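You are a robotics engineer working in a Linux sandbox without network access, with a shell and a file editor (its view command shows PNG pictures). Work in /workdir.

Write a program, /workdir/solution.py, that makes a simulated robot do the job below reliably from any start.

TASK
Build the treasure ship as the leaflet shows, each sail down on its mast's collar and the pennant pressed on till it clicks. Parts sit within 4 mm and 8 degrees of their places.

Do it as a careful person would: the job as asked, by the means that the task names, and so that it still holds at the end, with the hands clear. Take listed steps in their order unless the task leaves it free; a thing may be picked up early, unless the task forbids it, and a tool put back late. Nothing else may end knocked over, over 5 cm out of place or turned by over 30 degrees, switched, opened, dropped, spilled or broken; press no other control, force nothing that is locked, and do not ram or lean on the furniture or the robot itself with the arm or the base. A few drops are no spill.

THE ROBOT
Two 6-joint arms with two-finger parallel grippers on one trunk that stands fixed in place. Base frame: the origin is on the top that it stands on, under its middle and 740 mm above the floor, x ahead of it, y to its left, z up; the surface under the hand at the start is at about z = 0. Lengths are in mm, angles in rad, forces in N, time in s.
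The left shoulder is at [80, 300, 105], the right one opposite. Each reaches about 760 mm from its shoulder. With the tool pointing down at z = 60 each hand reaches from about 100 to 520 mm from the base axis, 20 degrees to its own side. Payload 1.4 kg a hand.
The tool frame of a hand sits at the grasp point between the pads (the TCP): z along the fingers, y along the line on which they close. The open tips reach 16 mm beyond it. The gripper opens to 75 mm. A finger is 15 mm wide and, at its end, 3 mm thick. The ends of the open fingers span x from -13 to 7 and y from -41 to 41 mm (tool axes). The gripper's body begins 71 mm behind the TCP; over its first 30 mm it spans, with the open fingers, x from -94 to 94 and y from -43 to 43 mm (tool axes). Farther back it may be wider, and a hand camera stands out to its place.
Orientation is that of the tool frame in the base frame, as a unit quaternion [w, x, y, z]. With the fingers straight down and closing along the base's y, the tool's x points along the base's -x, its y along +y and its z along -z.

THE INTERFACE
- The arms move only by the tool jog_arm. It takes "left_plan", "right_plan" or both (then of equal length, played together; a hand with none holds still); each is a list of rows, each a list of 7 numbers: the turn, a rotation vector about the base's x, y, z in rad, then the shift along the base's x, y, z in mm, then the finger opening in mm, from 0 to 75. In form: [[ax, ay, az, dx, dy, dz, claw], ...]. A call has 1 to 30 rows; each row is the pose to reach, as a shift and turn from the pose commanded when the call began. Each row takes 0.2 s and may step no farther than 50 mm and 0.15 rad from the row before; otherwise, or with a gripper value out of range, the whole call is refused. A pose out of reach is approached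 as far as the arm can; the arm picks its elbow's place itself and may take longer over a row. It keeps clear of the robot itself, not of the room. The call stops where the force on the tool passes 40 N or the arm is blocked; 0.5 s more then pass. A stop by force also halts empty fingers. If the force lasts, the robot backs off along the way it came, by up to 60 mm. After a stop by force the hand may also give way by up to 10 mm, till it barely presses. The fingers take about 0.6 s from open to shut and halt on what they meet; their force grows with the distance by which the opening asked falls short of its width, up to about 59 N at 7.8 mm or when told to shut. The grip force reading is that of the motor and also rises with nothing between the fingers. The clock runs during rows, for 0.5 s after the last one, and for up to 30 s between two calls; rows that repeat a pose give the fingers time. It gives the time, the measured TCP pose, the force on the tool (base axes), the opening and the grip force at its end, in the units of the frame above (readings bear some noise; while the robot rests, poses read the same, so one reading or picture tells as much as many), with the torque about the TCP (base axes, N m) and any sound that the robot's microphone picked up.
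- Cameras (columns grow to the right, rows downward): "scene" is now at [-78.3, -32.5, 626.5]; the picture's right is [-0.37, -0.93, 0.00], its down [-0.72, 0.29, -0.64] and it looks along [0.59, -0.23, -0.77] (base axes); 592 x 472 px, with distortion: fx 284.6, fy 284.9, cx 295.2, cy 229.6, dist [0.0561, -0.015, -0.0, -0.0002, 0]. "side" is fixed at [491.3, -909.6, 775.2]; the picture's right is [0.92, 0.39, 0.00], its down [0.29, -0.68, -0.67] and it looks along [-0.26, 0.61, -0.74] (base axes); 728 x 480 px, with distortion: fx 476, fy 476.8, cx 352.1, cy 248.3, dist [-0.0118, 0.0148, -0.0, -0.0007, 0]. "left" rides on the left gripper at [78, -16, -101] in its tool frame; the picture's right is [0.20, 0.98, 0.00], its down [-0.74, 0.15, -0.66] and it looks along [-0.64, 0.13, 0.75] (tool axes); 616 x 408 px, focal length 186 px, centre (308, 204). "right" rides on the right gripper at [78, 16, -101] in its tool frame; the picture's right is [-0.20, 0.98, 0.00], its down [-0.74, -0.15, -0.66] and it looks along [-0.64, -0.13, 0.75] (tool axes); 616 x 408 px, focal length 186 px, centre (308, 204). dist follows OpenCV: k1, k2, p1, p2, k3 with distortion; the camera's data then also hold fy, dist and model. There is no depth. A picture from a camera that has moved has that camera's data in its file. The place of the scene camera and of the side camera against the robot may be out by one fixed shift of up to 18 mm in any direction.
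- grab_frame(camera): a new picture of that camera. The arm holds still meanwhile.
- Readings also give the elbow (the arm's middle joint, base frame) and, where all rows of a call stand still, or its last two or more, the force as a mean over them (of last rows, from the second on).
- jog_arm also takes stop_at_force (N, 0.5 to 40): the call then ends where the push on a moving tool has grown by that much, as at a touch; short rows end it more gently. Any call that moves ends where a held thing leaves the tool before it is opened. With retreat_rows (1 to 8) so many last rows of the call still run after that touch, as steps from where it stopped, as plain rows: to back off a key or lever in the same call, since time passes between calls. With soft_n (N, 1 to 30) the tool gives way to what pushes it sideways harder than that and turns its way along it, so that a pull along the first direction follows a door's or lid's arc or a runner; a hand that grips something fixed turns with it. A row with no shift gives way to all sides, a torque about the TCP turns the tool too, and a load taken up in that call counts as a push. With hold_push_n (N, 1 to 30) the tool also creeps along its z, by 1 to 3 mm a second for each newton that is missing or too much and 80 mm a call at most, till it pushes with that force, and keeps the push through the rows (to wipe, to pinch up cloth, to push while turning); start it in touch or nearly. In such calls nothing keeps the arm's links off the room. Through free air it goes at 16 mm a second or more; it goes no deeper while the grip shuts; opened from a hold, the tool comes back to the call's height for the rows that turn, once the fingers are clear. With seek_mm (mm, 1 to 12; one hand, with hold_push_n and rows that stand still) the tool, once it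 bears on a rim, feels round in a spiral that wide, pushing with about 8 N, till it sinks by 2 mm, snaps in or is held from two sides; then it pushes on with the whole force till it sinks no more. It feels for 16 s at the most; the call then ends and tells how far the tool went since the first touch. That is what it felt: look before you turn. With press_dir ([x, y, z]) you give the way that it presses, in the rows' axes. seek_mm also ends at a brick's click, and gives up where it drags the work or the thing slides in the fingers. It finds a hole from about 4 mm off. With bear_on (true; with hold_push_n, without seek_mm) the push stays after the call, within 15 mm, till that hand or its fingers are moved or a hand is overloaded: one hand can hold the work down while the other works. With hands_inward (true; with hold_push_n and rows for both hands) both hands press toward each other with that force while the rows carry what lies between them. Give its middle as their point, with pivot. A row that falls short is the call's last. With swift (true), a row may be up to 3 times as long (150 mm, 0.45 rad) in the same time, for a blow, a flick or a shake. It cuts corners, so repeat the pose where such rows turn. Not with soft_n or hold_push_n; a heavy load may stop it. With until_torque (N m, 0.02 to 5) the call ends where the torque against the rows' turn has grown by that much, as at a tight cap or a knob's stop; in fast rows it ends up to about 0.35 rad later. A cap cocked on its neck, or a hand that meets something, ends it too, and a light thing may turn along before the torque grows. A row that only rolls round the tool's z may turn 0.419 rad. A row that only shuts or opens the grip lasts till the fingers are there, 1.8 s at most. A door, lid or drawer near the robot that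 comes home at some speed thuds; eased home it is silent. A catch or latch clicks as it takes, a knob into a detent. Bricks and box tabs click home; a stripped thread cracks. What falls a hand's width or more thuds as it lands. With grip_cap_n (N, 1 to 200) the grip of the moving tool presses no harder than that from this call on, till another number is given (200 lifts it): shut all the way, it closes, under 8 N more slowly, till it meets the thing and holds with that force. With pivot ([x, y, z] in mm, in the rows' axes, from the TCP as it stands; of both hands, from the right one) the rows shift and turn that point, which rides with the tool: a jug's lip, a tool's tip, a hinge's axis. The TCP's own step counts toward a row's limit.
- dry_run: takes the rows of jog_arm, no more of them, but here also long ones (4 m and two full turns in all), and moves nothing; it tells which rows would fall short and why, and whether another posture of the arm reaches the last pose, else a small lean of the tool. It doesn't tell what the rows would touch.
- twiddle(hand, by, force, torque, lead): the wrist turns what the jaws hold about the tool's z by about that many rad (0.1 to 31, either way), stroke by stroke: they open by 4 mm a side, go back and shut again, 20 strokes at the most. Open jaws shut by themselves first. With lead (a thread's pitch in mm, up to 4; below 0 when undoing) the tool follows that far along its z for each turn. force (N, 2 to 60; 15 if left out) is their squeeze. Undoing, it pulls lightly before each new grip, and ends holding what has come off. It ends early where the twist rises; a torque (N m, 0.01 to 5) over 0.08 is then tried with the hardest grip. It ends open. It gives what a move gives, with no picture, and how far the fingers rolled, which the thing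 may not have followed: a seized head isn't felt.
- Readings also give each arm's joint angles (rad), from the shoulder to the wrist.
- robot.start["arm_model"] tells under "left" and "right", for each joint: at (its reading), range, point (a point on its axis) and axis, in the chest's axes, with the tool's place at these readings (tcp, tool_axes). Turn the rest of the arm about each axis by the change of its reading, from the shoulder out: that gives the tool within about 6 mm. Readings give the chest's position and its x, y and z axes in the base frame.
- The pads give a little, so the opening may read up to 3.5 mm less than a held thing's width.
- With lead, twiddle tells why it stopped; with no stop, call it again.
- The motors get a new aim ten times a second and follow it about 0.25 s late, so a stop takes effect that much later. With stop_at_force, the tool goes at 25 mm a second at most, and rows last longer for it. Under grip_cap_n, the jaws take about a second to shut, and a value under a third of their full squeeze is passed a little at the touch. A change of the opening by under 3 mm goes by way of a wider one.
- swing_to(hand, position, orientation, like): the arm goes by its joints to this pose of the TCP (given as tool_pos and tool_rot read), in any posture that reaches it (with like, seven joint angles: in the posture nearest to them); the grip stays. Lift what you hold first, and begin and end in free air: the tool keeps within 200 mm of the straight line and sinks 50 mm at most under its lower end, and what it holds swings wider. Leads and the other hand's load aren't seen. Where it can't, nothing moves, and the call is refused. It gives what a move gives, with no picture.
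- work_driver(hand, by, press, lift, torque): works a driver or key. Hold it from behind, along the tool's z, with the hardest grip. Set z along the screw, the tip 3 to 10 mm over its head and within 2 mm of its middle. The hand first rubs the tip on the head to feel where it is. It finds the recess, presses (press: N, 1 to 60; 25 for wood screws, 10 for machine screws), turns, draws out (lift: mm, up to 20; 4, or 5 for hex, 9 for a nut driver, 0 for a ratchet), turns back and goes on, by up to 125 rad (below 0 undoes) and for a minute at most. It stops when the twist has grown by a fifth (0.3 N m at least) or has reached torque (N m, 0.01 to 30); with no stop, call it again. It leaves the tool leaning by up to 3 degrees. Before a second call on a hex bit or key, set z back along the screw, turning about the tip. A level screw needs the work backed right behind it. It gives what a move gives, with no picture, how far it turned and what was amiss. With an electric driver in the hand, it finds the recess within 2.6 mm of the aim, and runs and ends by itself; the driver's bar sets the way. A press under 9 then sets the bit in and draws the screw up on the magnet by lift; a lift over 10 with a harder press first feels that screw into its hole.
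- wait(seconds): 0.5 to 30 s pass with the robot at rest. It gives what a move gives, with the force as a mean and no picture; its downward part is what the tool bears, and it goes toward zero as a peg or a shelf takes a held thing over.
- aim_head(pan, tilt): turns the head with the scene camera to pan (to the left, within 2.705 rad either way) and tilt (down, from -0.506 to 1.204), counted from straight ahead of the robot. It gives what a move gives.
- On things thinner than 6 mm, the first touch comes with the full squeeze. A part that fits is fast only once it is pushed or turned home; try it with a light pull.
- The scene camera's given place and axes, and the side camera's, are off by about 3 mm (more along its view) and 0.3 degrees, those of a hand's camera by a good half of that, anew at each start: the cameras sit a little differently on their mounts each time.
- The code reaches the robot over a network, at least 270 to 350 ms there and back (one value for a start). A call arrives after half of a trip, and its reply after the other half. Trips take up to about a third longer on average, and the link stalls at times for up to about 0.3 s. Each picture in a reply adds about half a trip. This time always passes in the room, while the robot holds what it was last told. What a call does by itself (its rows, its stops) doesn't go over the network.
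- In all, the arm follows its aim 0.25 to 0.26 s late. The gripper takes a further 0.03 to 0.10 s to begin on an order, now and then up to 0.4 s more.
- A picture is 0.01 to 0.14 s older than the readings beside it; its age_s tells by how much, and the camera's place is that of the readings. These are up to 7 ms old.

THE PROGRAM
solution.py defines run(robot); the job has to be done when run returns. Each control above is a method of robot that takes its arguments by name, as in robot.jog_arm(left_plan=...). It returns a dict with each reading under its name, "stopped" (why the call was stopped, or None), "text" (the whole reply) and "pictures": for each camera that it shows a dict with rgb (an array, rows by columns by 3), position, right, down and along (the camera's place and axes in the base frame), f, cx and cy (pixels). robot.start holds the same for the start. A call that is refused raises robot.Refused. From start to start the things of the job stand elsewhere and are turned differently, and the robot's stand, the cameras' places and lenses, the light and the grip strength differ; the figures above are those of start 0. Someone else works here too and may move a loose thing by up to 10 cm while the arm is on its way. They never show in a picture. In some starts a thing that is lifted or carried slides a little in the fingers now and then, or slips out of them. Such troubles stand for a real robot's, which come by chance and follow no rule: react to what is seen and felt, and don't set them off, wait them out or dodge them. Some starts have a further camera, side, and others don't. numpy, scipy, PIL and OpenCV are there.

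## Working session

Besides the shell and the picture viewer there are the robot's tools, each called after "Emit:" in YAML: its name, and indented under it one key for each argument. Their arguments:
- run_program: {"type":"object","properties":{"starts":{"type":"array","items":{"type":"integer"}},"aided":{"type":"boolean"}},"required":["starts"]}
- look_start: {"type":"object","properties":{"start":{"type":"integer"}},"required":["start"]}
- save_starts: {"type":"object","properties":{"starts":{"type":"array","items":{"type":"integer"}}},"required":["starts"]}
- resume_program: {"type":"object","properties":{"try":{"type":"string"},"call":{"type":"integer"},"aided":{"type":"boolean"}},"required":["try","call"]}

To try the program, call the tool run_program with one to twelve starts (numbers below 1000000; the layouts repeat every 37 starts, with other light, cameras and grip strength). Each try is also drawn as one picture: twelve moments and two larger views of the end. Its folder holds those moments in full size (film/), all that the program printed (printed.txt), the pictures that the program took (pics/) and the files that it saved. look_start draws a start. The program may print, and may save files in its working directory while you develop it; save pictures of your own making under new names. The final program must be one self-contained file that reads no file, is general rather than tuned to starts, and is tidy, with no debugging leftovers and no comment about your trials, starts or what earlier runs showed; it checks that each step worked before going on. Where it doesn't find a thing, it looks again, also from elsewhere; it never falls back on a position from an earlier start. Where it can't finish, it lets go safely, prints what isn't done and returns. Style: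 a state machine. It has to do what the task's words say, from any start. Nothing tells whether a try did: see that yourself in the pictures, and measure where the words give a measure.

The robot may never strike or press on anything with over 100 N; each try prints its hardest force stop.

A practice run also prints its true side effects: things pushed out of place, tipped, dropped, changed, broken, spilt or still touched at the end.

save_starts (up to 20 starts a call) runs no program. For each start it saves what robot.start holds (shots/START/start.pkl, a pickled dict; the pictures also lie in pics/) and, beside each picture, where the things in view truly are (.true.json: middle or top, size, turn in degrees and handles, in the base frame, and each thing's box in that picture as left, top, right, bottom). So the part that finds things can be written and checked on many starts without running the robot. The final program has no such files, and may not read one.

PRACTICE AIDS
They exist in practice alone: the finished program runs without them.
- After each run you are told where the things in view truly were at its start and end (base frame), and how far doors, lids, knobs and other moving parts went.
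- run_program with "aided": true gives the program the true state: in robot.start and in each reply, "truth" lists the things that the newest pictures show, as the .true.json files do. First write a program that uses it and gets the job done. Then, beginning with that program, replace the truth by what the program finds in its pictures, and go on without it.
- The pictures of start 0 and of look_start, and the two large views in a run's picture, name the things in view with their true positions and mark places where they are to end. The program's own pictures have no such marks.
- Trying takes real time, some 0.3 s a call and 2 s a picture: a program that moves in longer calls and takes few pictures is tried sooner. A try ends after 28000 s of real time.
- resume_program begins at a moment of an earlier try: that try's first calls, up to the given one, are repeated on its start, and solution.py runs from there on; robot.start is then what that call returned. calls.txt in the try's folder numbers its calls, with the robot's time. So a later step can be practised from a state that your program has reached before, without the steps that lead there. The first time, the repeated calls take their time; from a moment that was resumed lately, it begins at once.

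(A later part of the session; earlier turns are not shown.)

```bash
cd /workdir; cat src/52_spotting.py src/55_belief.py src/60_grasps.py
```

```text
# --------------------------------------------------------------------------
# Spotting: where in a picture a thing of some kind may be.
# --------------------------------------------------------------------------


def table_bounds(view):
    """The corners of the table's top: as far as the colour before the robot goes on."""
    places = np.moveaxis(np.mgrid[100:1000:8, -1100:1100:8, :1][..., 0], 0, -1).astype(float)
    shown = view.shows(places.reshape(-1, 3)).reshape(places.shape[:2])
    rgb = view.sample(view.project(places)[0])
    near, inner = places[:, 0, 0] < 600, np.abs(places[0, :, 1]) < 300
    usual = np.median(rgb[shown & inner & (places[..., 0] < 200)], 0)
    alike = (norm(hue_of(rgb) - hue_of(usual)) < 0.13) & (np.abs(np.log((rgb.sum(-1) + 1) / usual.sum())) < 0.6) & shown
    wide = places[0, alike[near].sum(0) > 0.3 * shown[near].sum(0) + 2, 1]
    across = (places[0, :, 1] > wide.min(initial=-400)) & (places[0, :, 1] < wide.max(initial=400))
    deep = places[alike[:, across].sum(1) > 0.3 * shown[:, across].sum(1) + 2, 0, 0]
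    return np.array([(-20, wide.min(initial=-400)), (deep.max(initial=600), wide.max(initial=400))])


def table_places(bounds, pitch):
    """A grid over the part of the table that the arms reach."""
    (near, right), (far, left) = bounds
    places = np.mgrid[near:far - 25:pitch, right + 25:left - 25:pitch, :1].reshape(3, -1).T.astype(float)
    return places[np.min([norm(places - arm_base(side)) for side in SIDES], 0) < 680]


class EdgeMaps:
    """A view's edge strength in several directions. What known things cover counts as undecided."""

    DIRECTIONS, UNDECIDED, POINTS, TILE = 8, 0.25, 40, 70.0

    def __init__(self, view, screens):
        self.view, self.open = view, view.clear.copy()
        for shape, pose in screens:
            view.blot(self.open, [solid for solid in shape.solids if solid.paints[0] != "felt"], pose)
        self.open[[0, -1]] = self.open[:, [0, -1]] = 0
        self.open = cv2.erode(self.open, np.ones((3, 3))) > 0.99
        slopes = [cv2.Sobel(view.rgb, cv2.CV_32F, *order, scale=1 / 8) for order in ((1, 0), (0, 1))]
        angles = np.arange(self.DIRECTIONS) * math.pi / self.DIRECTIONS
        change = np.array([slopes[0] * math.sin(angle) - slopes[1] * math.cos(angle) for angle in angles])
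        power = (change.mean(-1) ** 2 + 2.5 * change.var(-1)) / (1.6 + 0.035 * view.rgb.mean(-1)) ** 2
        strength = power / (1 + power) * (power / (power.max(0) + 1e-6)) ** 2
        self.maps = np.where(self.open, [cv2.dilate(layer, np.ones((3, 3))) for layer in strength], np.float32(self.UNDECIDED))
        self.paints = np.array([np.where(self.open, likeness(view.rgb, np.array(paint)), self.UNDECIDED) for paint in PAINT.values()], np.float32)

    def read(self, maps, layers, places, points):
        """The mean over points, each in its layer of the maps, when they are shifted to each of the places."""
        view = self.view
        local = (apply(inverse(view.pose), places).T.astype(np.float32)[:, :, None]
                 + (points @ view.pose[:3, :3]).T.astype(np.float32)[:, None])
        scale = view.focal / np.maximum(local[2], 1)
        column, row = (np.clip(local[i] * scale + float(view.centre[i] + 0.5), 0, view.size[i] - 1).astype(int) for i in (0, 1))
        return maps.ravel()[(layers * view.size[1] + row) * view.size[0] + column].mean(1)

    def scores(self, shape, pose, places):
        """How well a shape, posed so at the origin, fits at each of some places that lie close together."""
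        middle = places.mean(0)
        eye = apply(inverse(pose), self.view.pose[:3, 3] - middle)
        index, points, kinds = shape.edges_seen_from(eye)[:3]
        points, directions = apply(pose, points), shape.directions[index] @ pose[:3, :3].T
        tangents = self.view.project(points + middle + directions)[0] - self.view.project(points + middle)[0]
        layers = np.round(np.arctan2(tangents[:, 1], tangents[:, 0]) / math.pi * self.DIRECTIONS).astype(int) % self.DIRECTIONS
        edge = evenly(norm(tangents) * (shape.lengths * shape.importance)[index] * EDGE_WEIGHTS[kinds] ** 2, self.POINTS)
        skin = evenly(np.maximum((shape.skin_normals * unit(eye - shape.skin)).sum(1), 0), self.POINTS // 2)
        return (self.read(self.maps, layers[edge], places, points[edge])
                * (0.3 + 0.7 * self.read(self.paints, shape.skin_paints[skin], places, apply(pose, shape.skin[skin]))))

    def spot(self, kind, rests, places, count, alike):
        """The likeliest poses of a kind that rests on one of the places; at most so many alike in place."""
        shape, found = kind.shape, []
        main_paint = self.paints[np.bincount(shape.skin_paints[shape.skin_normals[:, 2] > -0.5]).argmax()]
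        painted = cv2.dilate(cv2.blur(main_paint, (3, 3)), np.ones((11, 11)))[None]
        painted[:, [0, -1]] = painted[:, :, [0, -1]] = 0
        turns = math.ceil(np.clip(shape.radius / 2.2, 18, 60) / kind.folds) if kind.folds < Kind.ROUND else 1
        for rest in rests:
            likely = places[self.read(painted, 0, places, apply(rest, shape.middle)[None]) > 0.35]
            tiles = np.unique(np.round(likely[:, :2] / max(self.TILE, shape.radius)) @ (1, 1000), return_inverse=True)[1]
            yaws = np.arange(turns) / turns / kind.folds if lean(rest) < 0.1 else np.arange(0, 1, min(1 / 20, 1.2 / shape.radius))
            for tile, pose in itertools.product(range(tiles.max(initial=-1) + 1), turn(2, 2 * math.pi * yaws) @ rest):
                near = likely[tiles == tile]
                scores = self.scores(shape, pose, near)
                found.append((scores.max(), shift(near[scores.argmax()]) @ pose))
        chosen = []
        for score, pose in sorted(found, key=lambda item: -item[0])[:200]:
            rivals = sum(norm(apply(pose, shape.middle) - apply(other, shape.middle)) < 0.7 * shape.radius for other in chosen)
            if score > 0.2 and rivals < alike and len(chosen) < count:
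                chosen.append(pose)
        return chosen


def evenly(weights, count):
    """So many indices, spread in proportion to the weights."""
    return np.searchsorted(np.cumsum(weights), (np.arange(count) + 0.5) / count * weights.sum())
# --------------------------------------------------------------------------
# Belief: one Kalman filter over the things' poses and the robot's own errors.
# --------------------------------------------------------------------------


def carry_step(lever):
    """What a step of a pose does at the end of a lever fixed to it."""
    return np.block([[np.eye(3), -cross_matrix(lever)], [np.zeros((3, 3)), np.eye(3)]])


def in_base_axes(pose):
    return np.kron(np.eye(2), pose[:3, :3])


def about(pivot, pose, covariance):
    """The covariance of a pose whose doubt is given about a pivot."""
    lever = carry_step(pose[:3, 3] - pivot)
    return lever @ covariance @ lever.T


class World:
    pose = np.eye(4)

    @staticmethod
    def effects(point):
        return []


class Node:
    """A pose that is known only so well, in the base frame or riding on another node."""

    def __init__(self, local, parent=World):
        self.local, self.parent = local, parent

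    @property
    def pose(self):
        return self.parent.pose @ self.local

    def move(self, step):
        self.local = nudged(self.local, step)

    def own_effect(self):
        return np.eye(6)

    def effects(self, point):
        """For this node and those that bear it, how their unknowns move a pose at this point."""
        effect = carry_step(point - self.pose[:3, 3]) @ in_base_axes(self.parent.pose) @ self.own_effect()
        return [(self, effect)] + self.parent.effects(point)


class Linkage(Node):
    """The tool on the arm's foot. Each joint is off its reading by a constant and by its share of the load."""

    DOUBT = np.diag(np.array([0.7, 0.6, 0.7, 4.3, 1.4, 3.5, 0.1, 0.5, 0.7, 1.0, 1.0, 0.7]) * DEG) ** 2

    def __init__(self, side, foot):
        super().__init__(np.eye(4), foot)
        self.side, self.errors, self.joints = side, np.zeros(12), np.zeros(6)

    def shares(self, joints):
        return np.hstack([np.eye(6), np.diag(jacobian(self.side, joints)[2] / 300 + (0, 1, 1, 0, 0, 0))])

    def read(self, joints):
        self.joints = joints
        self.local = shift(-arm_base(self.side)) @ forward(self.side, joints + self.shares(joints) @ self.errors)

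    def joints_for(self, pose):
        return solve_joints(self.side, shift(arm_base(self.side)) @ inverse(self.parent.pose) @ pose)

    def reading_for(self, pose):
        """The joint readings at which the tool truly has this pose."""
        joints = self.joints_for(pose)
        return joints - self.shares(joints) @ self.errors

    def move(self, step):
        self.errors = self.errors + step
        self.read(self.joints)

    def own_effect(self):
        return jacobian(self.side, self.joints) @ self.shares(self.joints)


class Belief:
    def __init__(self):
        self.slots, self.covariance = {}, np.zeros((0, 0))

    def reset(self, node, covariance):
        """Take a node in, or forget what was learnt about it."""
        if node not in self.slots:
            self.slots[node] = slice(len(self.covariance), len(self.covariance) + len(covariance))
            self.covariance = np.pad(self.covariance, (0, len(covariance)))
        self.covariance[self.slots[node]] = self.covariance[:, self.slots[node]] = 0
        self.loosen(node, covariance)
        return node

    def loosen(self, node, covariance):
        self.covariance[self.slots[node], self.slots[node]] += covariance

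    def fade(self, node, kept, covariance):
        """Keep only a share of what was learnt about a small error."""
        slot = self.slots[node]
        node.local = nudged(np.eye(4), kept * difference(node.local, np.eye(4)))
        self.covariance[slot] *= kept
        self.covariance[:, slot] *= kept
        self.loosen(node, (1 - kept ** 2) * covariance)

    def attach(self, node, parent):
        """Let a node ride on another from now on."""
        slot, matrix = self.slots[node], in_base_axes(parent.pose).T @ self.sensitivity(node, parent, node.pose[:3, 3])
        self.covariance[slot] = matrix @ self.covariance
        self.covariance[:, slot] = self.covariance @ matrix.T
        node.local, node.parent = inverse(parent.pose) @ node.pose, parent

    def sensitivity(self, node, other, point):
        matrix = np.zeros((6, len(self.covariance)))
        for sign, chain in ((1, node), (-1, other)):
            for link, effect in chain.effects(point):
                matrix[:, self.slots[link]] += sign * effect
        return matrix

    def doubt(self, node, other, point=None):
        """The covariance of one node's pose against another's."""
        matrix = self.sensitivity(node, other, node.pose[:3, 3] if point is None else point)
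        return matrix @ self.covariance @ matrix.T

    def learn(self, node, other, doubt, pose, covariance):
        """Take in that a node, sought with some doubt against another, was found at a pose."""
        matrix = self.sensitivity(node, other, node.pose[:3, 3])
        gain = self.covariance @ matrix.T @ np.linalg.inv(doubt)
        step = difference(pose, node.pose)
        wanted = inverse(other.pose) @ nudged(node.pose, matrix @ gain @ step)
        for _ in range(2):
            for link, slot in self.slots.items():
                link.move(gain[slot] @ step)
            step = difference(other.pose @ wanted, node.pose)
        self.covariance -= gain @ (doubt - covariance) @ gain.T
        self.covariance = (self.covariance + self.covariance.T) / 2


def sighting_slack(eye, pose, shape, in_hand):
    """How far one fit may be off, mostly along the line of sight. Of a thing in the hand, every picture errs alike."""
    middle = apply(pose, shape.middle)
    slack = spread(0.12, 0.12, 0.15 + 12 / shape.radius, 0.1 + 12 / shape.radius)
    slack[:3, :3] += np.outer(middle - eye, middle - eye) * (0.02 if in_hand else 0.002 + 0.2 / np.median(shape.high - shape.low)) ** 2
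    return about(middle, pose, slack)
# --------------------------------------------------------------------------
# Grasps, and what it costs to use them at a pose.
# --------------------------------------------------------------------------

STAND_OFF, LIFT, HOVER = 50.0, 35.0, 16.0
PLAY_TO_TAKE, PLAY_TO_LEAVE = 9.0, 5.0
PAD_SPOTS = ((-3.2, 3, 0.2), (-1.5, 10, 0.6), (3.8, 13.2, 3), (-5, 13.2, 3))  # x and z on the pad, and the cost of holding there
Grasps = namedtuple("Grasps", "poses widths costs")


@functools.lru_cache(maxsize=None)
def grasps_of(kind):
    """Tool poses in the part's frame: from all round each pinch, wherever the fingers meet nothing else of it."""
    found = []
    points = np.vstack([kind.shape.points, kind.shape.skin])
    for pinch, sign, (pad_x, pad_z, cost) in itertools.product(kind.pinches, (1, -1), PAD_SPOTS):
        closing = sign * np.asarray(pinch.axis)
        from_above = make_pose(pinch.point, np.transpose([np.cross(closing, -Z), closing, -Z]))
        poses = from_above @ turn(1, np.arange(24) * 15 * DEG) @ shift(-pad_x, 0, -pad_z)
        x, y, z = np.moveaxis(apply(inverse(poses), points), -1, 0)
        in_finger = (np.abs(y) > pinch.width / 2 + 0.5) & (z < 17) & (x < FINGER_EDGE + 2) & (x > finger_section(z)[0] - 2)
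        too_deep = (z < -44) | ((z < 24 - STAND_OFF) & (np.abs(x) < 14))
        found += [(pose, pinch.width, pinch.cost + cost) for pose in poses[~(in_finger | too_deep).any(1)]]
    return Grasps(*(np.array(column) for column in zip(*found)))


def opening_for(width, play):
    return min(WIDE_OPEN, width + 2 * play)


def clearance_costs(space, joints):
    """The cost of passing through stages of joint angles, one column to a candidate, so near to things."""
    costs = np.full(joints.shape[1], np.inf)
    slim = np.flatnonzero(space.hand[:, 3] < 5)
    for first in range(0, len(costs), 150):
        batch = first + np.flatnonzero(space.gap(joints[0, first:first + 150]) > -0.5)
        if len(batch):
            gaps = space.gaps(joints[:, batch]).min(0)
            tips, body = gaps[:, slim].min(1), np.delete(gaps, slim, axis=1).min(1)
            costs[batch] = np.where((tips > -0.5) & (body > 2.5), 4 / np.maximum(tips + 1, 0.5) + 16 / np.maximum(body, 1), np.inf)
    return costs


def grasp_costs(arm, grasps, poses, obstacles, rise, play, watched, surcharge=0.0):
    """For each grasp of a part that may have any of some poses: its least cost, and the index of that pose.

    The hand has to get there along its fingers and to rise from there; the camera should see the watched point.
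    """
    side, tools = arm.side, poses @ grasps.poses[:, None]
    joints, room = arm.solve(tools)
    lowest = (tools[..., 2, :3] @ hand_balls(side, 20)[-21:, :3].T).min(-1) + tools[..., 2, 3]
    costs = 0.25 / np.maximum(room, 0.1) + 1.5 * (1 + tools[..., 2, 2]) + 0.4 * joints[..., 4] ** 2 + grasps.costs[:, None] + surcharge
    costs[(room < 0.1) | (tools[..., 2, 2] > 0.3) | (lowest < 15)] = np.inf
    for width in np.unique(grasps.widths):
        tried = np.isfinite(costs) & (grasps.widths == width)[:, None]
        if not tried.any():
            continue
        at = tools[tried]
        stages = np.array([at, at @ shift(0, 0, -STAND_OFF / 2), at @ shift(0, 0, -STAND_OFF)]
                          + [shift(0, 0, height) @ at for height in np.linspace(0, rise, int(rise / 36) + 2)[1:]])
        joints, room = arm.solve(stages)
        smooth = (room.min(0) > 0.1) & (np.abs(joints - joints[0]).max((0, 2)) < 0.9)
        extra = np.full(len(at), np.inf)
        extra[smooth] = clearance_costs(Space(arm, hand_balls(side, opening_for(width, play)), obstacles), joints[:, smooth])
        cameras = stages[-1] @ camera_mount(side)
        local = apply(inverse(cameras), watched)
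        sight_lines = np.insert(np.linspace(cameras[:, :3, 3], watched, 9)[1:-1], 3, 0, axis=-1)
        extra += np.clip(6 * (np.abs(local[:, 1]) / np.maximum(local[:, 2], 1) - 0.9), 0, 3)
        costs[tried] += extra + 1.5 * (shape_gaps(sight_lines, obstacles).min(0) < 2)
    return costs.min(1), costs.argmin(1)
```

```bash
cd /workdir; cat src/70_rig.py
```

```text
# --------------------------------------------------------------------------
# The robot at work: moving its arms and looking at things that it knows.
# --------------------------------------------------------------------------

# Friction holds each joint anywhere within this band about its command; a fading shake frees it.
FRICTION_BAND = np.array([6, 13, -14, 10, 6, 7]) * 1e-3
SETTLE, WIGGLE = np.linspace(2.0, 0.5, 9), np.linspace(2.0, 0.8, 6)
STIFFNESS = np.array([80, 80, 80, 10, 10, 10]) * 1e3  # N mm / rad
TOOL_JITTER = spread(1.4, 1.4, 0.4, 0.4)
READY_ERROR = 3.0  # How far the tool is from where it is read while the arm stands ready; elsewhere it is more.
RAISED = np.array([0, -0.25, 1.5, 1.3, 0, 0])
SEEN = 0.45


class Setback(Exception):
    """A step didn't work."""


class Blocked(Setback):
    """An arm met something that wasn't foreseen."""


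class Unseen(Setback):
    def __init__(self, thing):
        super().__init__(f"the {thing.kind.name} isn't seen where it should be")
        self.thing = thing


class Dropped(Setback):
    def __init__(self, thing):
        super().__init__(f"the {thing.kind.name} slipped out of the fingers")
        self.thing = thing


class Thing(Node):
    """A part or a fixture. Its play is how far a knock or a slip may move it between two looks."""

    def __init__(self, kind):
        super().__init__(np.eye(4))
        self.kind, self.shape, self.play = kind, kind.shape, np.zeros((6, 6))

    @property
    def middle(self):
        return apply(self.pose, self.shape.middle)


def resting_doubt(kind, pose, up, tilt):
    """The doubt of a thing that may slide and turn where it rests; only parts may also rise and lean."""
    spin = 0.01 if kind.folds == Kind.ROUND and lean(pose) < 0.3 else 250 / kind.shape.radius
    rock = 1.0 if kind.pinches else 0.01
    foot = np.r_[apply(pose, kind.shape.middle)[:2], apply(pose, kind.shape.corners)[:, 2].min()]
    return about(foot, pose, spread(4, up * rock, tilt * rock, spin))


class Arm:
    def __init__(self, side, belief, reply):
        self.side, self.belief, self.held = side, belief, None
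        foot = belief.reset(Node(shift(arm_base(side))), spread(35, 12, 0.3, 0.1))
        self.linkage = belief.reset(Linkage(side, foot), Linkage.DOUBT)
        self.tool = belief.reset(Node(np.eye(4), self.linkage), TOOL_JITTER)
        axes = in_base_axes(camera_mount(side))
        self.camera = belief.reset(Node(camera_mount(side), self.tool), axes @ spread(1.5, 3.5, 0.2, 0.2) @ axes.T)
        self.read(reply)
        doubt, ready_place = belief.doubt(self.linkage, World), np.diag([READY_ERROR ** -2] * 3 + [0] * 3)
        belief.learn(self.linkage, World, doubt, self.linkage.pose, np.linalg.inv(np.linalg.inv(doubt) + ready_place))
        self.aim, self.sag = self.linkage.joints, np.zeros(6)
        self.command, self.opening = forward(side, self.aim), min(self.width, WIDE_OPEN)

    def read(self, reply):
        w, x, y, z = reply[self.side + "_tool_rot"]
        self.read_pose(make_pose(reply[self.side + "_tool_pos"], Rotation.from_quat([x, y, z, w]).as_matrix()))
        self.width = reply[self.side + "_grip_width"]

    def read_pose(self, pose):
        joints = solve_joints(self.side, pose)
        self.belief.fade(self.tool, math.exp(-norm((joints - self.linkage.joints) * JOINT_WEIGHTS) / 300), TOOL_JITTER)
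        self.linkage.read(joints)

    @property
    def joints(self):
        """The joint angles of a faultless arm with the tool where it truly is."""
        return solve_joints(self.side, self.tool.pose)

    def solve(self, poses):
        """The joint angles for tool poses, and the room that they leave both in truth and as read.

        The arm's control gets unsteady where it reads the elbow as much straighter than it is.
        """
        joints, read = solve_joints(self.side, poses), self.linkage.joints_for(poses) - self.linkage.errors[:6]
        steady = (read[..., 2] - STRETCHED) / (joints[..., 2] - STRETCHED + 1e-6) - 0.58
        return joints, np.minimum.reduce([joint_room(joints), joint_room(read), steady])

    def aim_for(self, pose):
        return self.linkage.reading_for(pose @ inverse(self.tool.local)) - self.sag

    def hand(self):
        load = carried(self.held.local, self.held.kind.balls) if self.held else NO_BALLS
        return np.vstack([hand_balls(self.side, max(self.opening, self.width)), load])

    def balls(self):
        frames = link_frames(self.side, self.joints)
        return np.vstack([link_balls(frames), carried(frames[-1], self.hand())])


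def eased(start, end, count):
    """So many points from start to end, closer together at both."""
    pace = np.minimum(np.minimum(np.arange(1, count + 1), np.arange(count, 0, -1)), 3)
    return start + np.outer(np.cumsum(pace) / pace.sum(), end - start)


class Rig:
    def __init__(self, robot):
        self.robot, self.belief, self.heard = robot, Belief(), ""
        self.things, self.unexplored, self.table = [], [], None
        self.barriers = [block(72, 200, 16, shift(arm_base(side))) for side in SIDES]
        self.arms = {side: Arm(side, self.belief, robot.start) for side in SIDES}

    def other(self, arm):
        return next(other for other in self.arms.values() if other is not arm)

    def obstacles(self, *ignored):
        return self.bodies(*ignored) + self.barriers

    def bodies(self, *ignored):
        return [(thing.shape, thing.pose) for thing in self.things if thing not in ignored]

    def space(self, arm):
        return Space(arm, arm.hand(), self.obstacles(arm.held) + self.unexplored, self.other(arm).balls() + (0, 0, 0, 15))

    def note_resting(self, thing, pose):
        """Take a thing as resting at about this pose."""
        thing.local, thing.parent, thing.play = pose, World, resting_doubt(thing.kind, pose, 1.0, 3.5)
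        self.belief.reset(thing, resting_doubt(thing.kind, pose, 0.25, 0.8))
        if thing not in self.things:
            self.things.append(thing)

    def note_held(self, thing, arm):
        """Take a thing as held; it may slide along the pads and turn between them."""
        self.belief.attach(thing, arm.tool)
        arm.held, thing.play = thing, about(np.zeros(3), thing.local, np.diag([3.5, 0.7, 3.5, 2 * DEG, 6 * DEG, 2 * DEG]) ** 2)
        self.belief.loosen(thing, about(np.zeros(3), thing.local, np.diag([0.5, 1, 0.5, DEG, DEG, DEG]) ** 2))

    def note_seated(self, thing, bearer, seat):
        """Take a thing as sitting in its seat, where a mast may lean and what sits on a mast may swing."""
        thing.local, thing.parent = seat, bearer
        if thing.kind in MASTS:
            thing.play = about(apply(seat, 12 * Z), seat, spread(0.3, 0.1, 1.5, 0.01))
        else:
            thing.play = spread(0.5, 0.5, 1.2, 7 if thing.kind.vane is not None else 0.01 if thing.kind is BARREL else 1.5)
        self.belief.reset(thing, thing.play)

    def play(self, arm, aims, shakes=(), **options):
        """Go through joint aims, one to a row, the last of them shaken by so many friction bands."""
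        joints = np.array(aims)
        joints[len(joints) - len(shakes):] += np.outer(np.multiply(shakes, (-1) ** np.arange(len(shakes))), FRICTION_BAND)
        poses = [arm.command]
        for pose in forward(arm.side, np.vstack([joints, aims[-1]]).clip(JOINT_LOW, JOINT_HIGH)):
            step = difference(pose, poses[-1])
            count = int(max(norm(step[:3]) / 49, norm(step[3:]) / 0.145)) + 1
            poses += [nudged(poses[-1], step * (i + 1) / count) for i in range(count)]
        for first in range(1, len(poses), 30):
            chunk = poses[first:first + 30]
            rows = [np.r_[np.roll(difference(pose, arm.command), 3), arm.opening].tolist() for pose in chunk]
            reply = self.robot.jog_arm(**{arm.side + "_plan": rows}, **options)
            self.heard += reply["text"]
            self.belief.fade(arm.tool, 0.98, TOOL_JITTER)
            arm.read(reply)
            arm.command, arm.aim = chunk[-1], aims[-1]
            stopped = reply["stopped"] or ("out of reach" in reply["text"] and "out of reach")
            if stopped:
                arm.aim = arm.linkage.joints
                arm.command = forward(arm.side, arm.aim)
            if arm.held and (arm.width < 1 or "left the tool" in reply["text"]):
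                thing, arm.held = arm.held, None
                raise Dropped(thing)
            if stopped:
                raise Blocked(f"the {arm.side} arm stopped: {stopped}")

    def glide(self, arm, pose, pace=12.0, shakes=(), **options):
        """Move the tool in a straight line, by so many mm a row, then shake it to rest."""
        start, aim = forward(arm.side, arm.aim), arm.aim_for(pose)
        step = difference(forward(arm.side, aim), start)
        count = int(max(norm(step[:3]), 150 * norm(step[3:])) / pace) + 1
        aims = [solve_joints(arm.side, nudged(start, step * i / count)) for i in range(1, count)]
        self.play(arm, aims + [aim] * max(1, len(shakes)), shakes, **options)

    def settle(self, arm, pose, *things):
        """Glide to a pose in free air, look at things from there, and note how far the arm sags."""
        self.glide(arm, pose, 7, SETTLE)
        seen = self.look(arm, *things)
        arm.sag += 0.35 * (np.clip(arm.linkage.joints - arm.aim, -0.012, 0.012) - arm.sag)
        note("sag", (arm.linkage.joints - arm.aim) * 1e3)  # dev
        return seen

    def press(self, arm, newtons):
        """Press what an arm holds straight down from where it is; with no force, ease off."""
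        joints = arm.linkage.joints
        wrench = -newtons * np.r_[Z, np.cross(arm.held.pose[:3, 3] - arm.tool.pose[:3, 3], Z)]
        aim = joints - arm.sag + wrench @ jacobian(arm.side, joints) / STIFFNESS
        self.play(arm, [*np.linspace(arm.aim, aim, 4)[1:]] + [aim] * 5, WIGGLE)

    def travel(self, arm, joints):
        """Go round all that stands in the way."""
        space = self.space(arm)
        route = space.path(arm.joints, joints) or space.path(arm.joints, joints, 14.0)
        if route is None:
            raise Setback(f"no free way for the {arm.side} arm")
        self.follow(arm, route)

    def follow(self, arm, route):
        aims = []
        for start, end in zip(route, route[1:]):
            poses = forward(arm.side, np.linspace(start, end, 9))
            steps = np.array([difference(b, a) for a, b in zip(poses, poses[1:])])
            count = int(8 * max(norm(steps[:, :3]).max() / 40, norm(steps[:, 3:]).max() / 0.135)) + 3
            aims += [arm.aim_for(pose) for pose in forward(arm.side, eased(start, end, count))]
        try:
            self.play(arm, aims)
        except Blocked:
            reached = norm((aims - arm.aim) * JOINT_WEIGHTS).argmin()
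            ahead = forward(arm.side, aims[min(reached + 2, len(aims) - 1)])
            self.play(arm, aims[reached::-1])
            self.unexplored.append(block(20, 20, 20, ahead))
            raise

    def reach(self, arm, pose):
        joints, room = arm.solve(pose)
        if room < 0.02 or self.space(arm).gap(joints) < -4:
            raise Setback(f"the {arm.side} hand can't get there")
        self.travel(arm, joints)

    def park(self, arm):
        """Raise an arm and swing it as far aside as the table goes."""
        postures = RAISED + np.outer(np.linspace(1.3, 0.1, 9), np.eye(6)[0] * SIDES[arm.side])
        gaps = Space(arm, hand_balls(arm.side, WIDE_OPEN), self.barriers).gap(postures)
        parked = postures[np.minimum(gaps, 28).argmax()]
        if np.abs(arm.joints - parked).max() > 0.2:
            self.travel(arm, parked)

    def set_fingers(self, arm, opening, **options):
        arm.opening = opening
        self.play(arm, [arm.aim], **options)

    def hand_view(self, arm):
        view = View(self.robot.grab_frame(camera=arm.side)["pictures"][arm.side])
        arm.read_pose(view.pose @ inverse(camera_mount(arm.side)))
        view.pose = arm.camera.pose
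        return view

    def screens(self, *ignored):
        """All that may hide something from a camera."""
        return self.bodies(*ignored) + [(gripper_shape(round(arm.width / 2) * 2), arm.tool.pose) for arm in self.arms.values()]

    def look(self, arm, *things, view=None):
        """Measure the landmarks near a hand's camera, then these things; gives how well each of them was seen."""
        view = view or self.hand_view(arm)
        near = [thing for kind in (HULL, RIGGING_TRAY, CARGO_TRAY) for thing in self.things if thing.kind is kind
                and norm((thing.middle - view.pose[:3, 3])[:2]) < 150 + view.pose[2, 3]]
        found = {thing: self.measure(view, arm.camera, thing) for thing in dict.fromkeys(near + list(things))}
        dev_look(self, arm, view, found)  # dev
        return [found[thing] for thing in things]

    def measure(self, view, camera, thing):
        """Fit a thing to a view and learn from it. Gives the quality of the fit, or nan where too little shows."""
        view.pose, screens = camera.pose, self.screens(thing)
        doubt = self.belief.doubt(thing, camera) + sighting_slack(view.pose[:3, 3], thing.pose, thing.shape, thing.parent is camera.parent)
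        axes, chosen = in_base_axes(thing.parent.pose), None
        for share in (0.003, 1.0, 6.0):
            wider = doubt + share * axes @ thing.play @ axes.T
            sighting = fit_shape(view, thing.shape, thing.pose, wider, screens)
            if chosen is None or sighting.quality > chosen[0].quality + 0.07:
                chosen = sighting, share, wider
            if sighting.count == 0 or sighting.quality > (0.8 if share < 1 and thing.kind.pinches else 0.62):
                break
        sighting, share, wider = chosen
        if sighting.count < (20 if thing.kind.pinches else 90):
            return math.nan
        quality = sighting.quality - (0.015 * share if thing.kind.pinches else 0.15 * min(share, 1))
        if quality >= SEEN:
            self.belief.loosen(thing, share * thing.play)
            self.belief.learn(thing, camera, wider, sighting.pose, sighting.covariance)
        DEV['share'][thing] = share  # dev
        return quality

    def calibrate_camera(self, arm):
        """Find out from the fingers in its picture how a hand's camera sits on its mount."""
        view = self.hand_view(arm)
        doubt = self.belief.doubt(arm.tool, arm.camera) + spread(0.2, 0.2, 0.2, 0.2)
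        sighting = fit_shape(view, gripper_shape(round(arm.width)), arm.tool.pose, doubt)
        if sighting.quality >= SEEN:
            self.belief.learn(arm.tool, arm.camera, doubt, sighting.pose, sighting.covariance)
        note("fingers", arm.side, sighting.quality, difference(arm.camera.local, camera_mount(arm.side))[:3])  # dev
        return sighting.quality >= SEEN
```

```bash
cd /workdir; cat src/75_survey.py src/80_plans.py
```

```text
# --------------------------------------------------------------------------
# Finding things: the big ones with the scene camera, the parts with the hands' cameras.
# --------------------------------------------------------------------------

Suspect = namedtuple("Suspect", "score kind pose eye")


@functools.lru_cache(maxsize=None)
def viewpoints(side):
    """Postures all over the table in which the hand's camera looks down, and the camera's poses."""
    joints = np.random.default_rng(0).uniform((-1.8, -0.8, 1.15, 0.0, -0.7, -1.9), (1.8, 1.1, 2.6, 1.35, 0.7, 1.9), (14000, 6))
    tools = forward(side, joints)
    cameras, (x, _, z) = tools @ camera_mount(side), tools[:, :3, 3].T
    good = (cameras[:, 2, 2] < -0.3) & (tools[:, 2, 2] < -0.4) & (z > 120) & (cameras[:, 2, 3] > 130) & (z < 380) & (x > 40) & (x < 620)
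    return joints[good], cameras[good]


def point_camera(rig, points, weights, near, arms=(), ignored=(), used=()):
    """Bring the camera to where it best sees some points, each from so near, and not from where it has been."""
    best = 0.0, None, None
    centre = np.average(points, axis=0, weights=weights)
    for arm in arms or rig.arms.values():
        joints, cameras = viewpoints(arm.side)
        x, y, z = np.moveaxis(apply(inverse(cameras), points).astype(np.float32), -1, 0)
        framed = (np.abs(x) < 1.4 * z) & (y > -0.95 * z) & (y < np.minimum(np.maximum(np.abs(x) - 0.55 * z, -0.1 * z), 0.3 * z))
        worth = framed * np.clip(3 - 2 * np.sqrt(x * x + y * y + z * z) / near, 0, 1) * weights
        ease = 1 / (1 + norm((joints - arm.joints) * JOINT_WEIGHTS) / 2500)
        for eye in used:
            ease *= np.clip(norm(unit(cameras[:, :3, 3] - centre) - unit(eye - centre)) / 0.5, 0.1, 1)
        order = np.argsort(-worth.sum(1) * ease)[:700]
        space = rig.space(arm)
        free = (i for batch in np.array_split(order, 14) for i in batch[space.gap(joints[batch]) > 22])
        for i in itertools.islice(free, 12):
            value = worth[i] @ unscreened(points, cameras[i, :3, 3], rig.bodies(*ignored)) * ease[i]
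            best = max(best, (value, arm, joints[i]), key=lambda choice: choice[0])
    _, arm, joints = best
    if arm is None:
        raise Setback("no camera gets a view")
    rig.park(rig.other(arm))
    rig.travel(arm, joints)
    return arm


def sighting_of(view, kind, pose, doubt, screens):
    """The best fit near a pose, and how much speaks for it in edges and colour."""
    sighting = fit_shape(view, kind.shape, pose, doubt, screens)
    return sighting, sighting.quality * math.sqrt(paint_agreement(view, kind.shape, sighting.pose, screens))


def scene_view(rig, pan, tilt):
    rig.robot.aim_head(pan=pan, tilt=tilt)
    view = View(rig.robot.grab_frame(camera="scene")["pictures"]["scene"])
    view.blot_balls(np.vstack([arm.balls() for arm in rig.arms.values()]))
    return view


def find_table(rig):
    """Raise the arms where they are, and fence the table off from the room around it."""
    for arm in rig.arms.values():
        rig.calibrate_camera(arm)
        rig.follow(arm, [arm.joints, RAISED + arm.joints * (1, 0, 0, 0, 0, 1)])
        rig.calibrate_camera(arm)
    rig.table = (_, right), (far, left) = table_bounds(scene_view(rig, 0, 0.9))
    note("table", rig.table.ravel())  # dev
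    rig.barriers += [block(2000, 2000, 2000, shift(x, y, 0)) for x, y in ((far + 1000, 0), (0, left + 1020), (0, right - 1020))]
    for arm in rig.arms.values():
        rig.park(arm)


def find_fixtures(rig):
    """Find the hull, the trays and the leaflet; the head turns on till they are all seen."""
    camera, wide = Node(np.eye(4)), spread(10, 10, 0.4, 4)
    for pan, tilt in ((0, 0.9), (-0.45, 0.9), (0.45, 0.9), (0, 0.7)):
        missing = {HULL, LEAFLET, RIGGING_TRAY, CARGO_TRAY} - {thing.kind for thing in rig.things}
        if not missing:
            return
        view = scene_view(rig, pan, tilt)
        camera.local = view.pose
        rig.belief.reset(camera, spread(9, 9, 0.3, 0.3))
        maps, places = EdgeMaps(view.halved(), rig.bodies()), table_places(rig.table, 9)
        found = [(*sighting_of(view, kind, pose, wide, [])[::-1], kind)
                 for kind in (HULL, LEAFLET) if kind in missing for pose in maps.spot(kind, [np.eye(4)], places, 4, 4)]
        for bare, quarter in itertools.product(maps.spot(BARE_TRAY, [np.eye(4)], places, 2, 1), BARE_TRAY.symmetries):
            pose = fit_shape(view, BARE_TRAY.shape, bare @ quarter, wide).pose
            for kind in (RIGGING_TRAY, CARGO_TRAY):
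                sighting, score = sighting_of(view, kind, pose, spread(1, 1, 0.1, 0.2), [])
                fittings = apply(pose, kind.shape.points[kind.shape.points[:, 2] > 15])
                wooden = likeness(view.sample(view.project(fittings)[0]), np.array(PAINT["wood"]))
                found.append((score + 0.0006 * ((wooden - 0.3) * view.shows(fittings)).sum(), sighting, kind))
        seen = {}  # dev
        for score, sighting, kind in sorted(found, key=lambda item: -item[0]):
            pose = shift(*sighting.pose[:2, 3], 0) @ turn(2, heading(sighting.pose))
            if score > 0.48 and all(thing.kind is not kind and norm(thing.pose[:3, 3] - pose[:3, 3]) > 100 for thing in rig.things):
                rig.note_resting(Thing(kind), pose)
                rig.belief.loosen(rig.things[-1], spread(8, 0, 0, 0))
                rig.measure(view, camera, rig.things[-1])
                seen[rig.things[-1]] = score  # dev
        dev_look(rig, None, view, seen)  # dev


def find_fixture_again(rig, thing):
    for arm in rig.arms.values():
        rig.park(arm)
    view = scene_view(rig, 0, 0.9)
    poses = EdgeMaps(view.halved(), []).spot(thing.kind, [np.eye(4)], table_places(rig.table, 9), 6, 4) + [thing.pose]
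    sighting, score = max((sighting_of(view, thing.kind, pose, spread(10, 10, 0.4, 4), []) for pose in poses), key=lambda found: found[1])
    if score < 0.35:
        raise Setback(f"the {thing.kind.name} isn't found")
    rig.note_resting(thing, shift(*sighting.pose[:2, 3], 0) @ turn(2, heading(sighting.pose)))
    rig.belief.loosen(thing, spread(8, 0, 0, 0))
    calibrate_arm(rig, rig.arms["left" if thing.pose[1, 3] > 0 else "right"], thing)


def calibrate_arm(rig, arm, hull):
    """Look at the hull till it is clear how far the arm is off its readings."""
    points, used = apply(hull.pose, hull.shape.skin[::8]), []
    for _ in range(4):
        with contextlib.suppress(Setback):
            point_camera(rig, points, np.ones(len(points)), 290, [arm], [hull], used)
            if rig.look(arm, hull)[0] > 0.6:
                return
        used.append(arm.camera.pose[:3, 3])


def floor_heights(rig, places):
    """The height of the table, tray or deck at each place."""
    heights = np.zeros(len(places))
    for thing in rig.things:
        level = {HULL: DECK, RIGGING_TRAY: TRAY_FLOOR, CARGO_TRAY: TRAY_FLOOR}.get(thing.kind)
        if level:
            near = np.flatnonzero(norm(places[:, :2] - thing.middle[:2]) < thing.shape.radius)
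            over = thing.shape.inside(apply(inverse(thing.pose), places[near] * (1, 1, 0) + (0, 0, level - 2))).any(1)
            heights[near[over]] = level
    return heights


class Search:
    """A look over the table for missing parts. A part counts as found once it is seen from two sides."""

    RANGE = 390.0

    def __init__(self, rig, missing, fallen, around=None):
        self.rig, self.missing, self.fallen, self.suspects = rig, missing, fallen, []
        grids = table_places(rig.table, 3), table_places(rig.table, 36)
        self.places, self.cells = (grid + np.outer(floor_heights(rig, grid), Z) for grid in grids)
        self.cells = self.cells + 15 * Z
        self.unseen = unscreened(self.cells, np.array([150.0, 0, 900]), rig.bodies()) * 1.0
        self.unseen *= ball_gaps(np.insert(self.cells, 3, 0, axis=1), FIXED_BALLS) > 0
        if not fallen:
            self.places = self.places[self.places[:, 2] < DECK]
        if around is not None:
            self.places = self.places[norm(self.places[:, :2] - around[:2]) < 230]
            self.unseen *= np.exp(-0.5 * (norm(self.cells[:, :2] - around[:2]) / 90) ** 2)
        self.unseen /= self.unseen.sum()

    def run(self, most_views):
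        for _ in range(most_views):
            self.suspects = sorted((s for s in self.suspects if self.is_wanted(s)), key=lambda s: -s.score)
            left = self.unseen.sum()
            if not self.missing or (left < 0.12 and not self.suspects):
                return
            aimed = self.suspects.pop(0) if self.suspects and self.suspects[0].score > 0.36 + 0.6 * left else None
            try:
                if aimed:
                    points = apply(aimed.pose, aimed.kind.shape.skin[::20])
                    arm = point_camera(self.rig, points, np.ones(len(points)), 240, used=[aimed.eye])
                else:
                    arm = point_camera(self.rig, self.cells, self.unseen, 290)
            except Setback as setback:
                note("search:", setback)  # dev
                continue
            self.take_in(arm, aimed)

    def is_wanted(self, suspect):
        """Whether such a part is missing, and no known thing fills its place or stands in line with it."""
        core = apply(suspect.pose, suspect.kind.shape.skin[::8])
        taken = any((thing.shape.distance(apply(inverse(thing.pose), core + 3 * Z)) < 2).mean() > 0.35 for thing in self.rig.things)
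        parts = [(thing.shape, thing.pose) for thing in self.rig.things if thing.kind.pinches]
        in_line = unscreened(core + 40 * unit(core - suspect.eye), suspect.eye, parts).mean() < 0.4
        return not taken and not in_line and any(thing.kind is suspect.kind for thing in self.missing)

    def judge(self, view, camera, kind, pose):
        """How much speaks for a part at about this pose, or nan where too little of it would show."""
        screens = self.rig.screens()
        if view.shows(apply(pose, kind.shape.skin[::4]), screens).mean() < 0.5:
            return math.nan
        doubt = resting_doubt(kind, pose, 1.0, 3.0) + self.rig.belief.doubt(World, camera, pose[:3, 3])
        sighting, score = sighting_of(view, kind, pose, doubt, screens)
        return score - 0.03 * (lean(pose) > 0.3) if sighting.count >= 20 else math.nan

    def take_in(self, arm, aimed):
        rig, view = self.rig, self.rig.hand_view(arm)
        view.blot_balls(np.vstack([FIXED_BALLS - (0, 0, 0, 6), rig.other(arm).balls()]))
        rig.look(arm, *(thing for thing in rig.things if thing.kind is HULL), view=view)
        self.confirm(view, arm, [aimed] if aimed else [])
        self.scan(view, arm)

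    def confirm(self, view, arm, aimed):
        eye, waiting, confirmed = view.pose[:3, 3], [], []
        for i, suspect in enumerate(aimed + self.suspects):
            middle = apply(suspect.pose, suspect.kind.shape.middle)
            fresh = norm(middle - eye) < self.RANGE and norm(unit(middle - eye) - unit(middle - suspect.eye)) > 0.3
            score = self.judge(view, arm.camera, suspect.kind, suspect.pose) if fresh or i < len(aimed) else math.nan
            dev_suspect("again", suspect, score)  # dev
            if score > 0.5 and score + suspect.score > 1.16:
                confirmed.append(suspect._replace(score=score + suspect.score))
            elif i >= len(aimed) and not score < 0.35:
                waiting.append(suspect)
        self.suspects = waiting
        for suspect in sorted(confirmed, key=lambda s: -s.score):
            if self.is_wanted(suspect):
                thing = next(thing for thing in self.missing if thing.kind is suspect.kind)
                self.missing.remove(thing)
                self.rig.note_resting(thing, suspect.pose)
                self.rig.measure(view, arm.camera, thing)
                note("found", thing.kind.name, suspect.score, truth_of(thing))  # dev

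    def scan(self, view, arm):
        rig, eye = self.rig, view.pose[:3, 3]
        maps = EdgeMaps(view, [screen for screen in rig.screens() if not (self.fallen and screen[0] is HULL.shape)])
        places = self.places[norm(self.places - eye) < self.RANGE]
        for kind in dict.fromkeys(thing.kind for thing in self.missing):
            poses = [shift(place) for _, _, place in stands(rig, kind) if kind in MASTS and norm(place - eye) < self.RANGE]
            rests = kind.rests[bool(poses):None if self.fallen else 1]
            poses += maps.spot(kind, rests, places, *((10, 5) if self.fallen else (5, 2)))
            suspects = [Suspect(self.judge(view, arm.camera, kind, pose), kind, pose, eye) for pose in poses]
            self.suspects += [suspect for suspect in suspects if suspect.score > 0.5]
            for suspect in suspects: dev_suspect("spot", suspect, None)  # dev
        self.unseen *= 1 - 0.9 * view.shows(self.cells, rig.screens()) * np.clip((self.RANGE + 20 - norm(self.cells - eye)) / 100, 0, 1)


def survey(rig):
    """Find all things at the start; gives the parts that weren't found."""
    find_table(rig)
    find_fixtures(rig)
    parts = [Thing(step.kind) for step in STEPS]
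    hull = next((thing for thing in rig.things if thing.kind is HULL), None)
    if hull is None:
        return parts
    racks = [thing.pose for thing in rig.things if thing.kind is RIGGING_TRAY]
    rig.unexplored = [block(800, 1800, 85 if racks else 210, shift(400, 0, 0))]
    rig.unexplored += [block(190, 110, 215, pose @ shift(0, 50, 0)) for pose in racks]
    for arm in rig.arms.values():
        calibrate_arm(rig, arm, hull)
    Search(rig, parts, fallen=False).run(32)
    if parts:
        Search(rig, parts, fallen=True).run(26)
    rig.unexplored = []
    return parts
# --------------------------------------------------------------------------
# Plans: which hand takes a part how, and where it is laid down to be taken anew.
# --------------------------------------------------------------------------

# One carry of a part, from one pose to another with one grasp; the last one ends in its seat.
Move = namedtuple("Move", "cost arm thing grasp width source target last")


def free_spots(rig, thing):
    """Level places with room around them: one for each hand, and two that both reach."""
    places = table_places(rig.table, 20)
    places[:, 2] = floor_heights(rig, places)
    reach = 2 * min(thing.shape.radius, 40) + 24
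    patches = places[:, None] + level(np.vstack([circle(reach, corners=12), circle(reach / 2, corners=6)]), 4)
    even = (floor_heights(rig, patches.reshape(-1, 3)).reshape(len(places), -1) == places[:, 2:]).all(1)
    bare = shape_gaps(np.insert(patches, 3, 0, axis=-1), rig.obstacles(thing)).min(1) > 3
    places = places[even & bare & (places[:, 2] < DECK)]
    above = np.insert(places + 60 * Z, 3, 15, axis=1)
    crowd = np.vstack([FIXED_BALLS] + [carried(other.pose, other.kind.balls) for other in rig.things if other is not thing])
    room = np.minimum(ball_gaps(above, crowd[crowd[:, 2] > 18]), 100)
    left, right = (norm(places - arm_base(side)) for side in SIDES)
    spots = []
    for strain in (np.abs(left - 320), np.abs(right - 320)) + (np.maximum(np.abs(left - 300), np.abs(right - 300)),) * 2:
        taken = sum(norm(places - spot) < 60 for spot in spots)
        spots += list(places[np.argsort((strain / 80) ** 2 + 200 / np.maximum(room, 1) + 9 * taken)[:1]])
    return spots


def stands(rig, kind):
    """The rigging tray's pegs or holes that keep a kind upright: the tray, the way in, and the place."""
    trays = [thing for thing in rig.things if thing.kind is RIGGING_TRAY]
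    return [(tray, stand, apply(tray.pose, stand.seat)) for tray in trays for stand in STANDS if stand.kind is kind]


def layovers(rig, thing, lying):
    """Poses in which a part can be left for a while, each with a cost for the risk that it falls over there."""
    kind, obstacles = thing.kind, rig.obstacles(thing)
    rests = kind.rests[kind in (RUDDER, LARGE_SAIL) + MASTS:None if lying else 1]
    berths = [(spot, rest, 1.0 * (kind in SAILS)) for spot in free_spots(rig, thing) for rest in rests]
    berths += [(place, np.eye(4), 0.0) for _, _, place in stands(rig, kind)]
    balls = kind.balls[norm(kind.balls[:, :3] * (1, 1, 0.5)) > 14]
    return [(pose, risk) for spot, rest, risk in berths
            for pose in shift(spot) @ turn(2, np.arange(0, 360 / (kind.folds if lean(rest) < 0.1 else 1), 30) * DEG) @ rest
            if shape_gaps(carried(shift(0, 0, 9) @ pose, balls), obstacles).min() > 1]


class Planner:
    """Finds the cheapest chain of moves that brings one part to its seat."""

    PER_MOVE, GOOD_ENOUGH = 3.0, 11.0

    def __init__(self, rig, thing, step, seat, shunned):
        self.rig, self.thing, self.grasps, self.obstacles = rig, thing, grasps_of(thing.kind), rig.obstacles(thing)
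        self.first = self.at_rest(thing.pose, 0.0, LIFT if thing.parent is World else step.clear + HOVER, shunned)
        swings = np.arange(-120, 121, 20) * DEG if thing.kind in SAILS else np.zeros(1)
        seats = (seat @ turn(2, swings)[:, None] @ thing.kind.symmetries).reshape(-1, 4, 4)
        self.last = self.costs(seats, step.clear + HOVER, PLAY_TO_LEAVE, apply(seat, step.entries[0] * Z), 0.8 * np.abs(swings))

    def costs(self, poses, rise, play, watched, surcharge):
        """By hand and grasp: the cost of holding the part at the best of these poses, and that pose."""
        costs, picks = zip(*(grasp_costs(arm, self.grasps, poses, self.obstacles, rise, play, watched, surcharge)
                             for arm in self.rig.arms.values()))
        return np.array(costs), np.array(picks), poses

    def at_rest(self, pose, risk, rise=LIFT, shunned=()):
        poses = pose @ self.thing.kind.symmetries
        axes = (poses @ self.grasps.poses[:, None])[..., :3, :3]
        surcharge = risk + sum(2.5 * ((axes * tool[:3, :3]).sum((-1, -2)) > 2.85) for tool in shunned)
        return self.costs(poses, rise, PLAY_TO_TAKE, apply(pose, self.thing.shape.middle), surcharge)

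    def move_to(self, station, onward):
        costs = self.first[0] + station[0]
        index = hand, grasp = np.unravel_index(costs.argmin(), costs.shape)
        source, target = (poses[picks[index]] for _, picks, poses in (self.first, station))
        return Move(costs[index] + onward, list(self.rig.arms.values())[hand], self.thing,
                    self.grasps.poses[grasp], self.grasps.widths[grasp], source, target, station is self.last)

    def direct(self):
        return self.move_to(self.last, 0.0)

    def best(self):
        move = self.direct()
        for lying, enough in ((False, self.GOOD_ENOUGH), (True, 4 * self.GOOD_ENOUGH)):
            if move.cost < enough or np.isinf(self.first[0].min()):
                break
            stations = [self.at_rest(*layover) for layover in layovers(self.rig, self.thing, lying)]
            costs = np.array([station[0] for station in stations]).reshape(len(stations), self.last[0].size)
            onward = (costs + self.last[0].ravel()).min(1) + self.PER_MOVE
            between = np.array([(costs + row).min(1) for row in costs]).reshape(len(costs), len(costs)) + self.PER_MOVE
            for _ in range(3):
                onward = np.minimum(onward, (between + onward).min(1, initial=np.inf))
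            move = min([move, *map(self.move_to, stations, onward)], key=lambda choice: choice.cost)
        return move


def plan_move(rig, things, step, seat, shunned):
    """The next move toward a step, with whichever of these parts is handiest."""
    planners = sorted((Planner(rig, thing, step, seat, shunned) for thing in things), key=lambda planner: planner.direct().cost)
    for planner in planners:
        move = planner.best()
        if np.isfinite(move.cost):
            return move
    raise Setback(f"no way to bring the {step.name} to its place")


def place_to_leave(rig, arm):
    """Where an arm can lay down what it holds, as it holds it."""
    thing, choices = arm.held, []
    grasps = Grasps(inverse(thing.local)[None], np.array([arm.width]), np.zeros(1))
    for pose, risk in layovers(rig, thing, lying=True):
        poses = pose @ thing.kind.symmetries
        costs, picks = grasp_costs(arm, grasps, shift(0, 0, 3) @ poses, rig.obstacles(thing), LIFT, PLAY_TO_LEAVE, pose[:3, 3])
        choices.append((costs[0] + risk + 6 * (lean(pose) > 0.3), poses[picks[0]]))
    cost, pose = min(choices, key=lambda choice: choice[0], default=(np.inf, None))
    return pose if np.isfinite(cost) else None


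# A push round a mast: the arm, the tool's axes, the point of the sail that the fingertips keep to, and how far it goes.
Stroke = namedtuple("Stroke", "arm axes point angle")
RUN_UP, STROKE_STEP = 20 * DEG, 5 * DEG


def stroke_tools(pose, axes, point, angles):
    return shift(apply(pose @ turn(2, angles), point)) @ axes @ shift(0, 0, -11)


def plan_stroke(rig, thing, angle):
    """How shut fingers can swing a sail or the pennant by this angle, or by as much of it as they can."""
    way, run_up = np.sign(angle), round(RUN_UP / STROKE_STEP)
    angles = way * STROKE_STEP * np.arange(-run_up, abs(angle) / STROKE_STEP + 2)[:, None]
    swung = inverse(thing.pose @ turn(2, np.where(angles * way > 0, angles, 0)))
    azimuth, pitch, roll = np.mgrid[0:360:30, 10:80:20, -90:91:30].reshape(3, -1) * DEG
    axes = tool_pose(np.zeros(3), azimuth, pitch) @ turn(2, roll)
    best = np.inf, None
    for arm, aside in itertools.product(rig.arms.values(), (5.0, 8.0)):
        point = thing.kind.vane + way * aside * Y
        space = Space(arm, hand_balls(arm.side, 0), rig.obstacles(thing))
        usable = axes[arm.solve(stroke_tools(thing.pose, axes, point, angles[:run_up + 2]))[1].min(0) > 0.12]
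        for chosen in usable:
            tools = stroke_tools(thing.pose, chosen, point, angles) @ shift(np.outer((0, -0.5, -1), STAND_OFF * Z))
            balls = carried(swung @ tools, space.hand)
            own = thing.shape.distance(balls[..., :3].reshape(-1, 3)).reshape(balls.shape[:-1]) - balls[..., 3]
            if own[0].min() < 5:
                continue
            joints, room = arm.solve(tools)
            gaps = np.where((room > 0.12) & (own.min(-1) > -2.5), space.gap(joints), -1).min(1)
            count = np.cumprod(gaps > 4).sum()
            if count > run_up + 1:
                covered = min(abs(angle), abs(angles[count - 1, 0]))
                cost = 3 * (abs(angle) - covered) + (count < len(angles)) + 15 / gaps[:count].min() + 0.2 / room[:count].min()
                best = min(best, (cost, Stroke(arm, chosen, point, way * covered)), key=lambda choice: choice[0])
    if best[1] is None:
        raise Setback(f"no hand gets at the {thing.kind.name} to swing it")
    return best[1]
```

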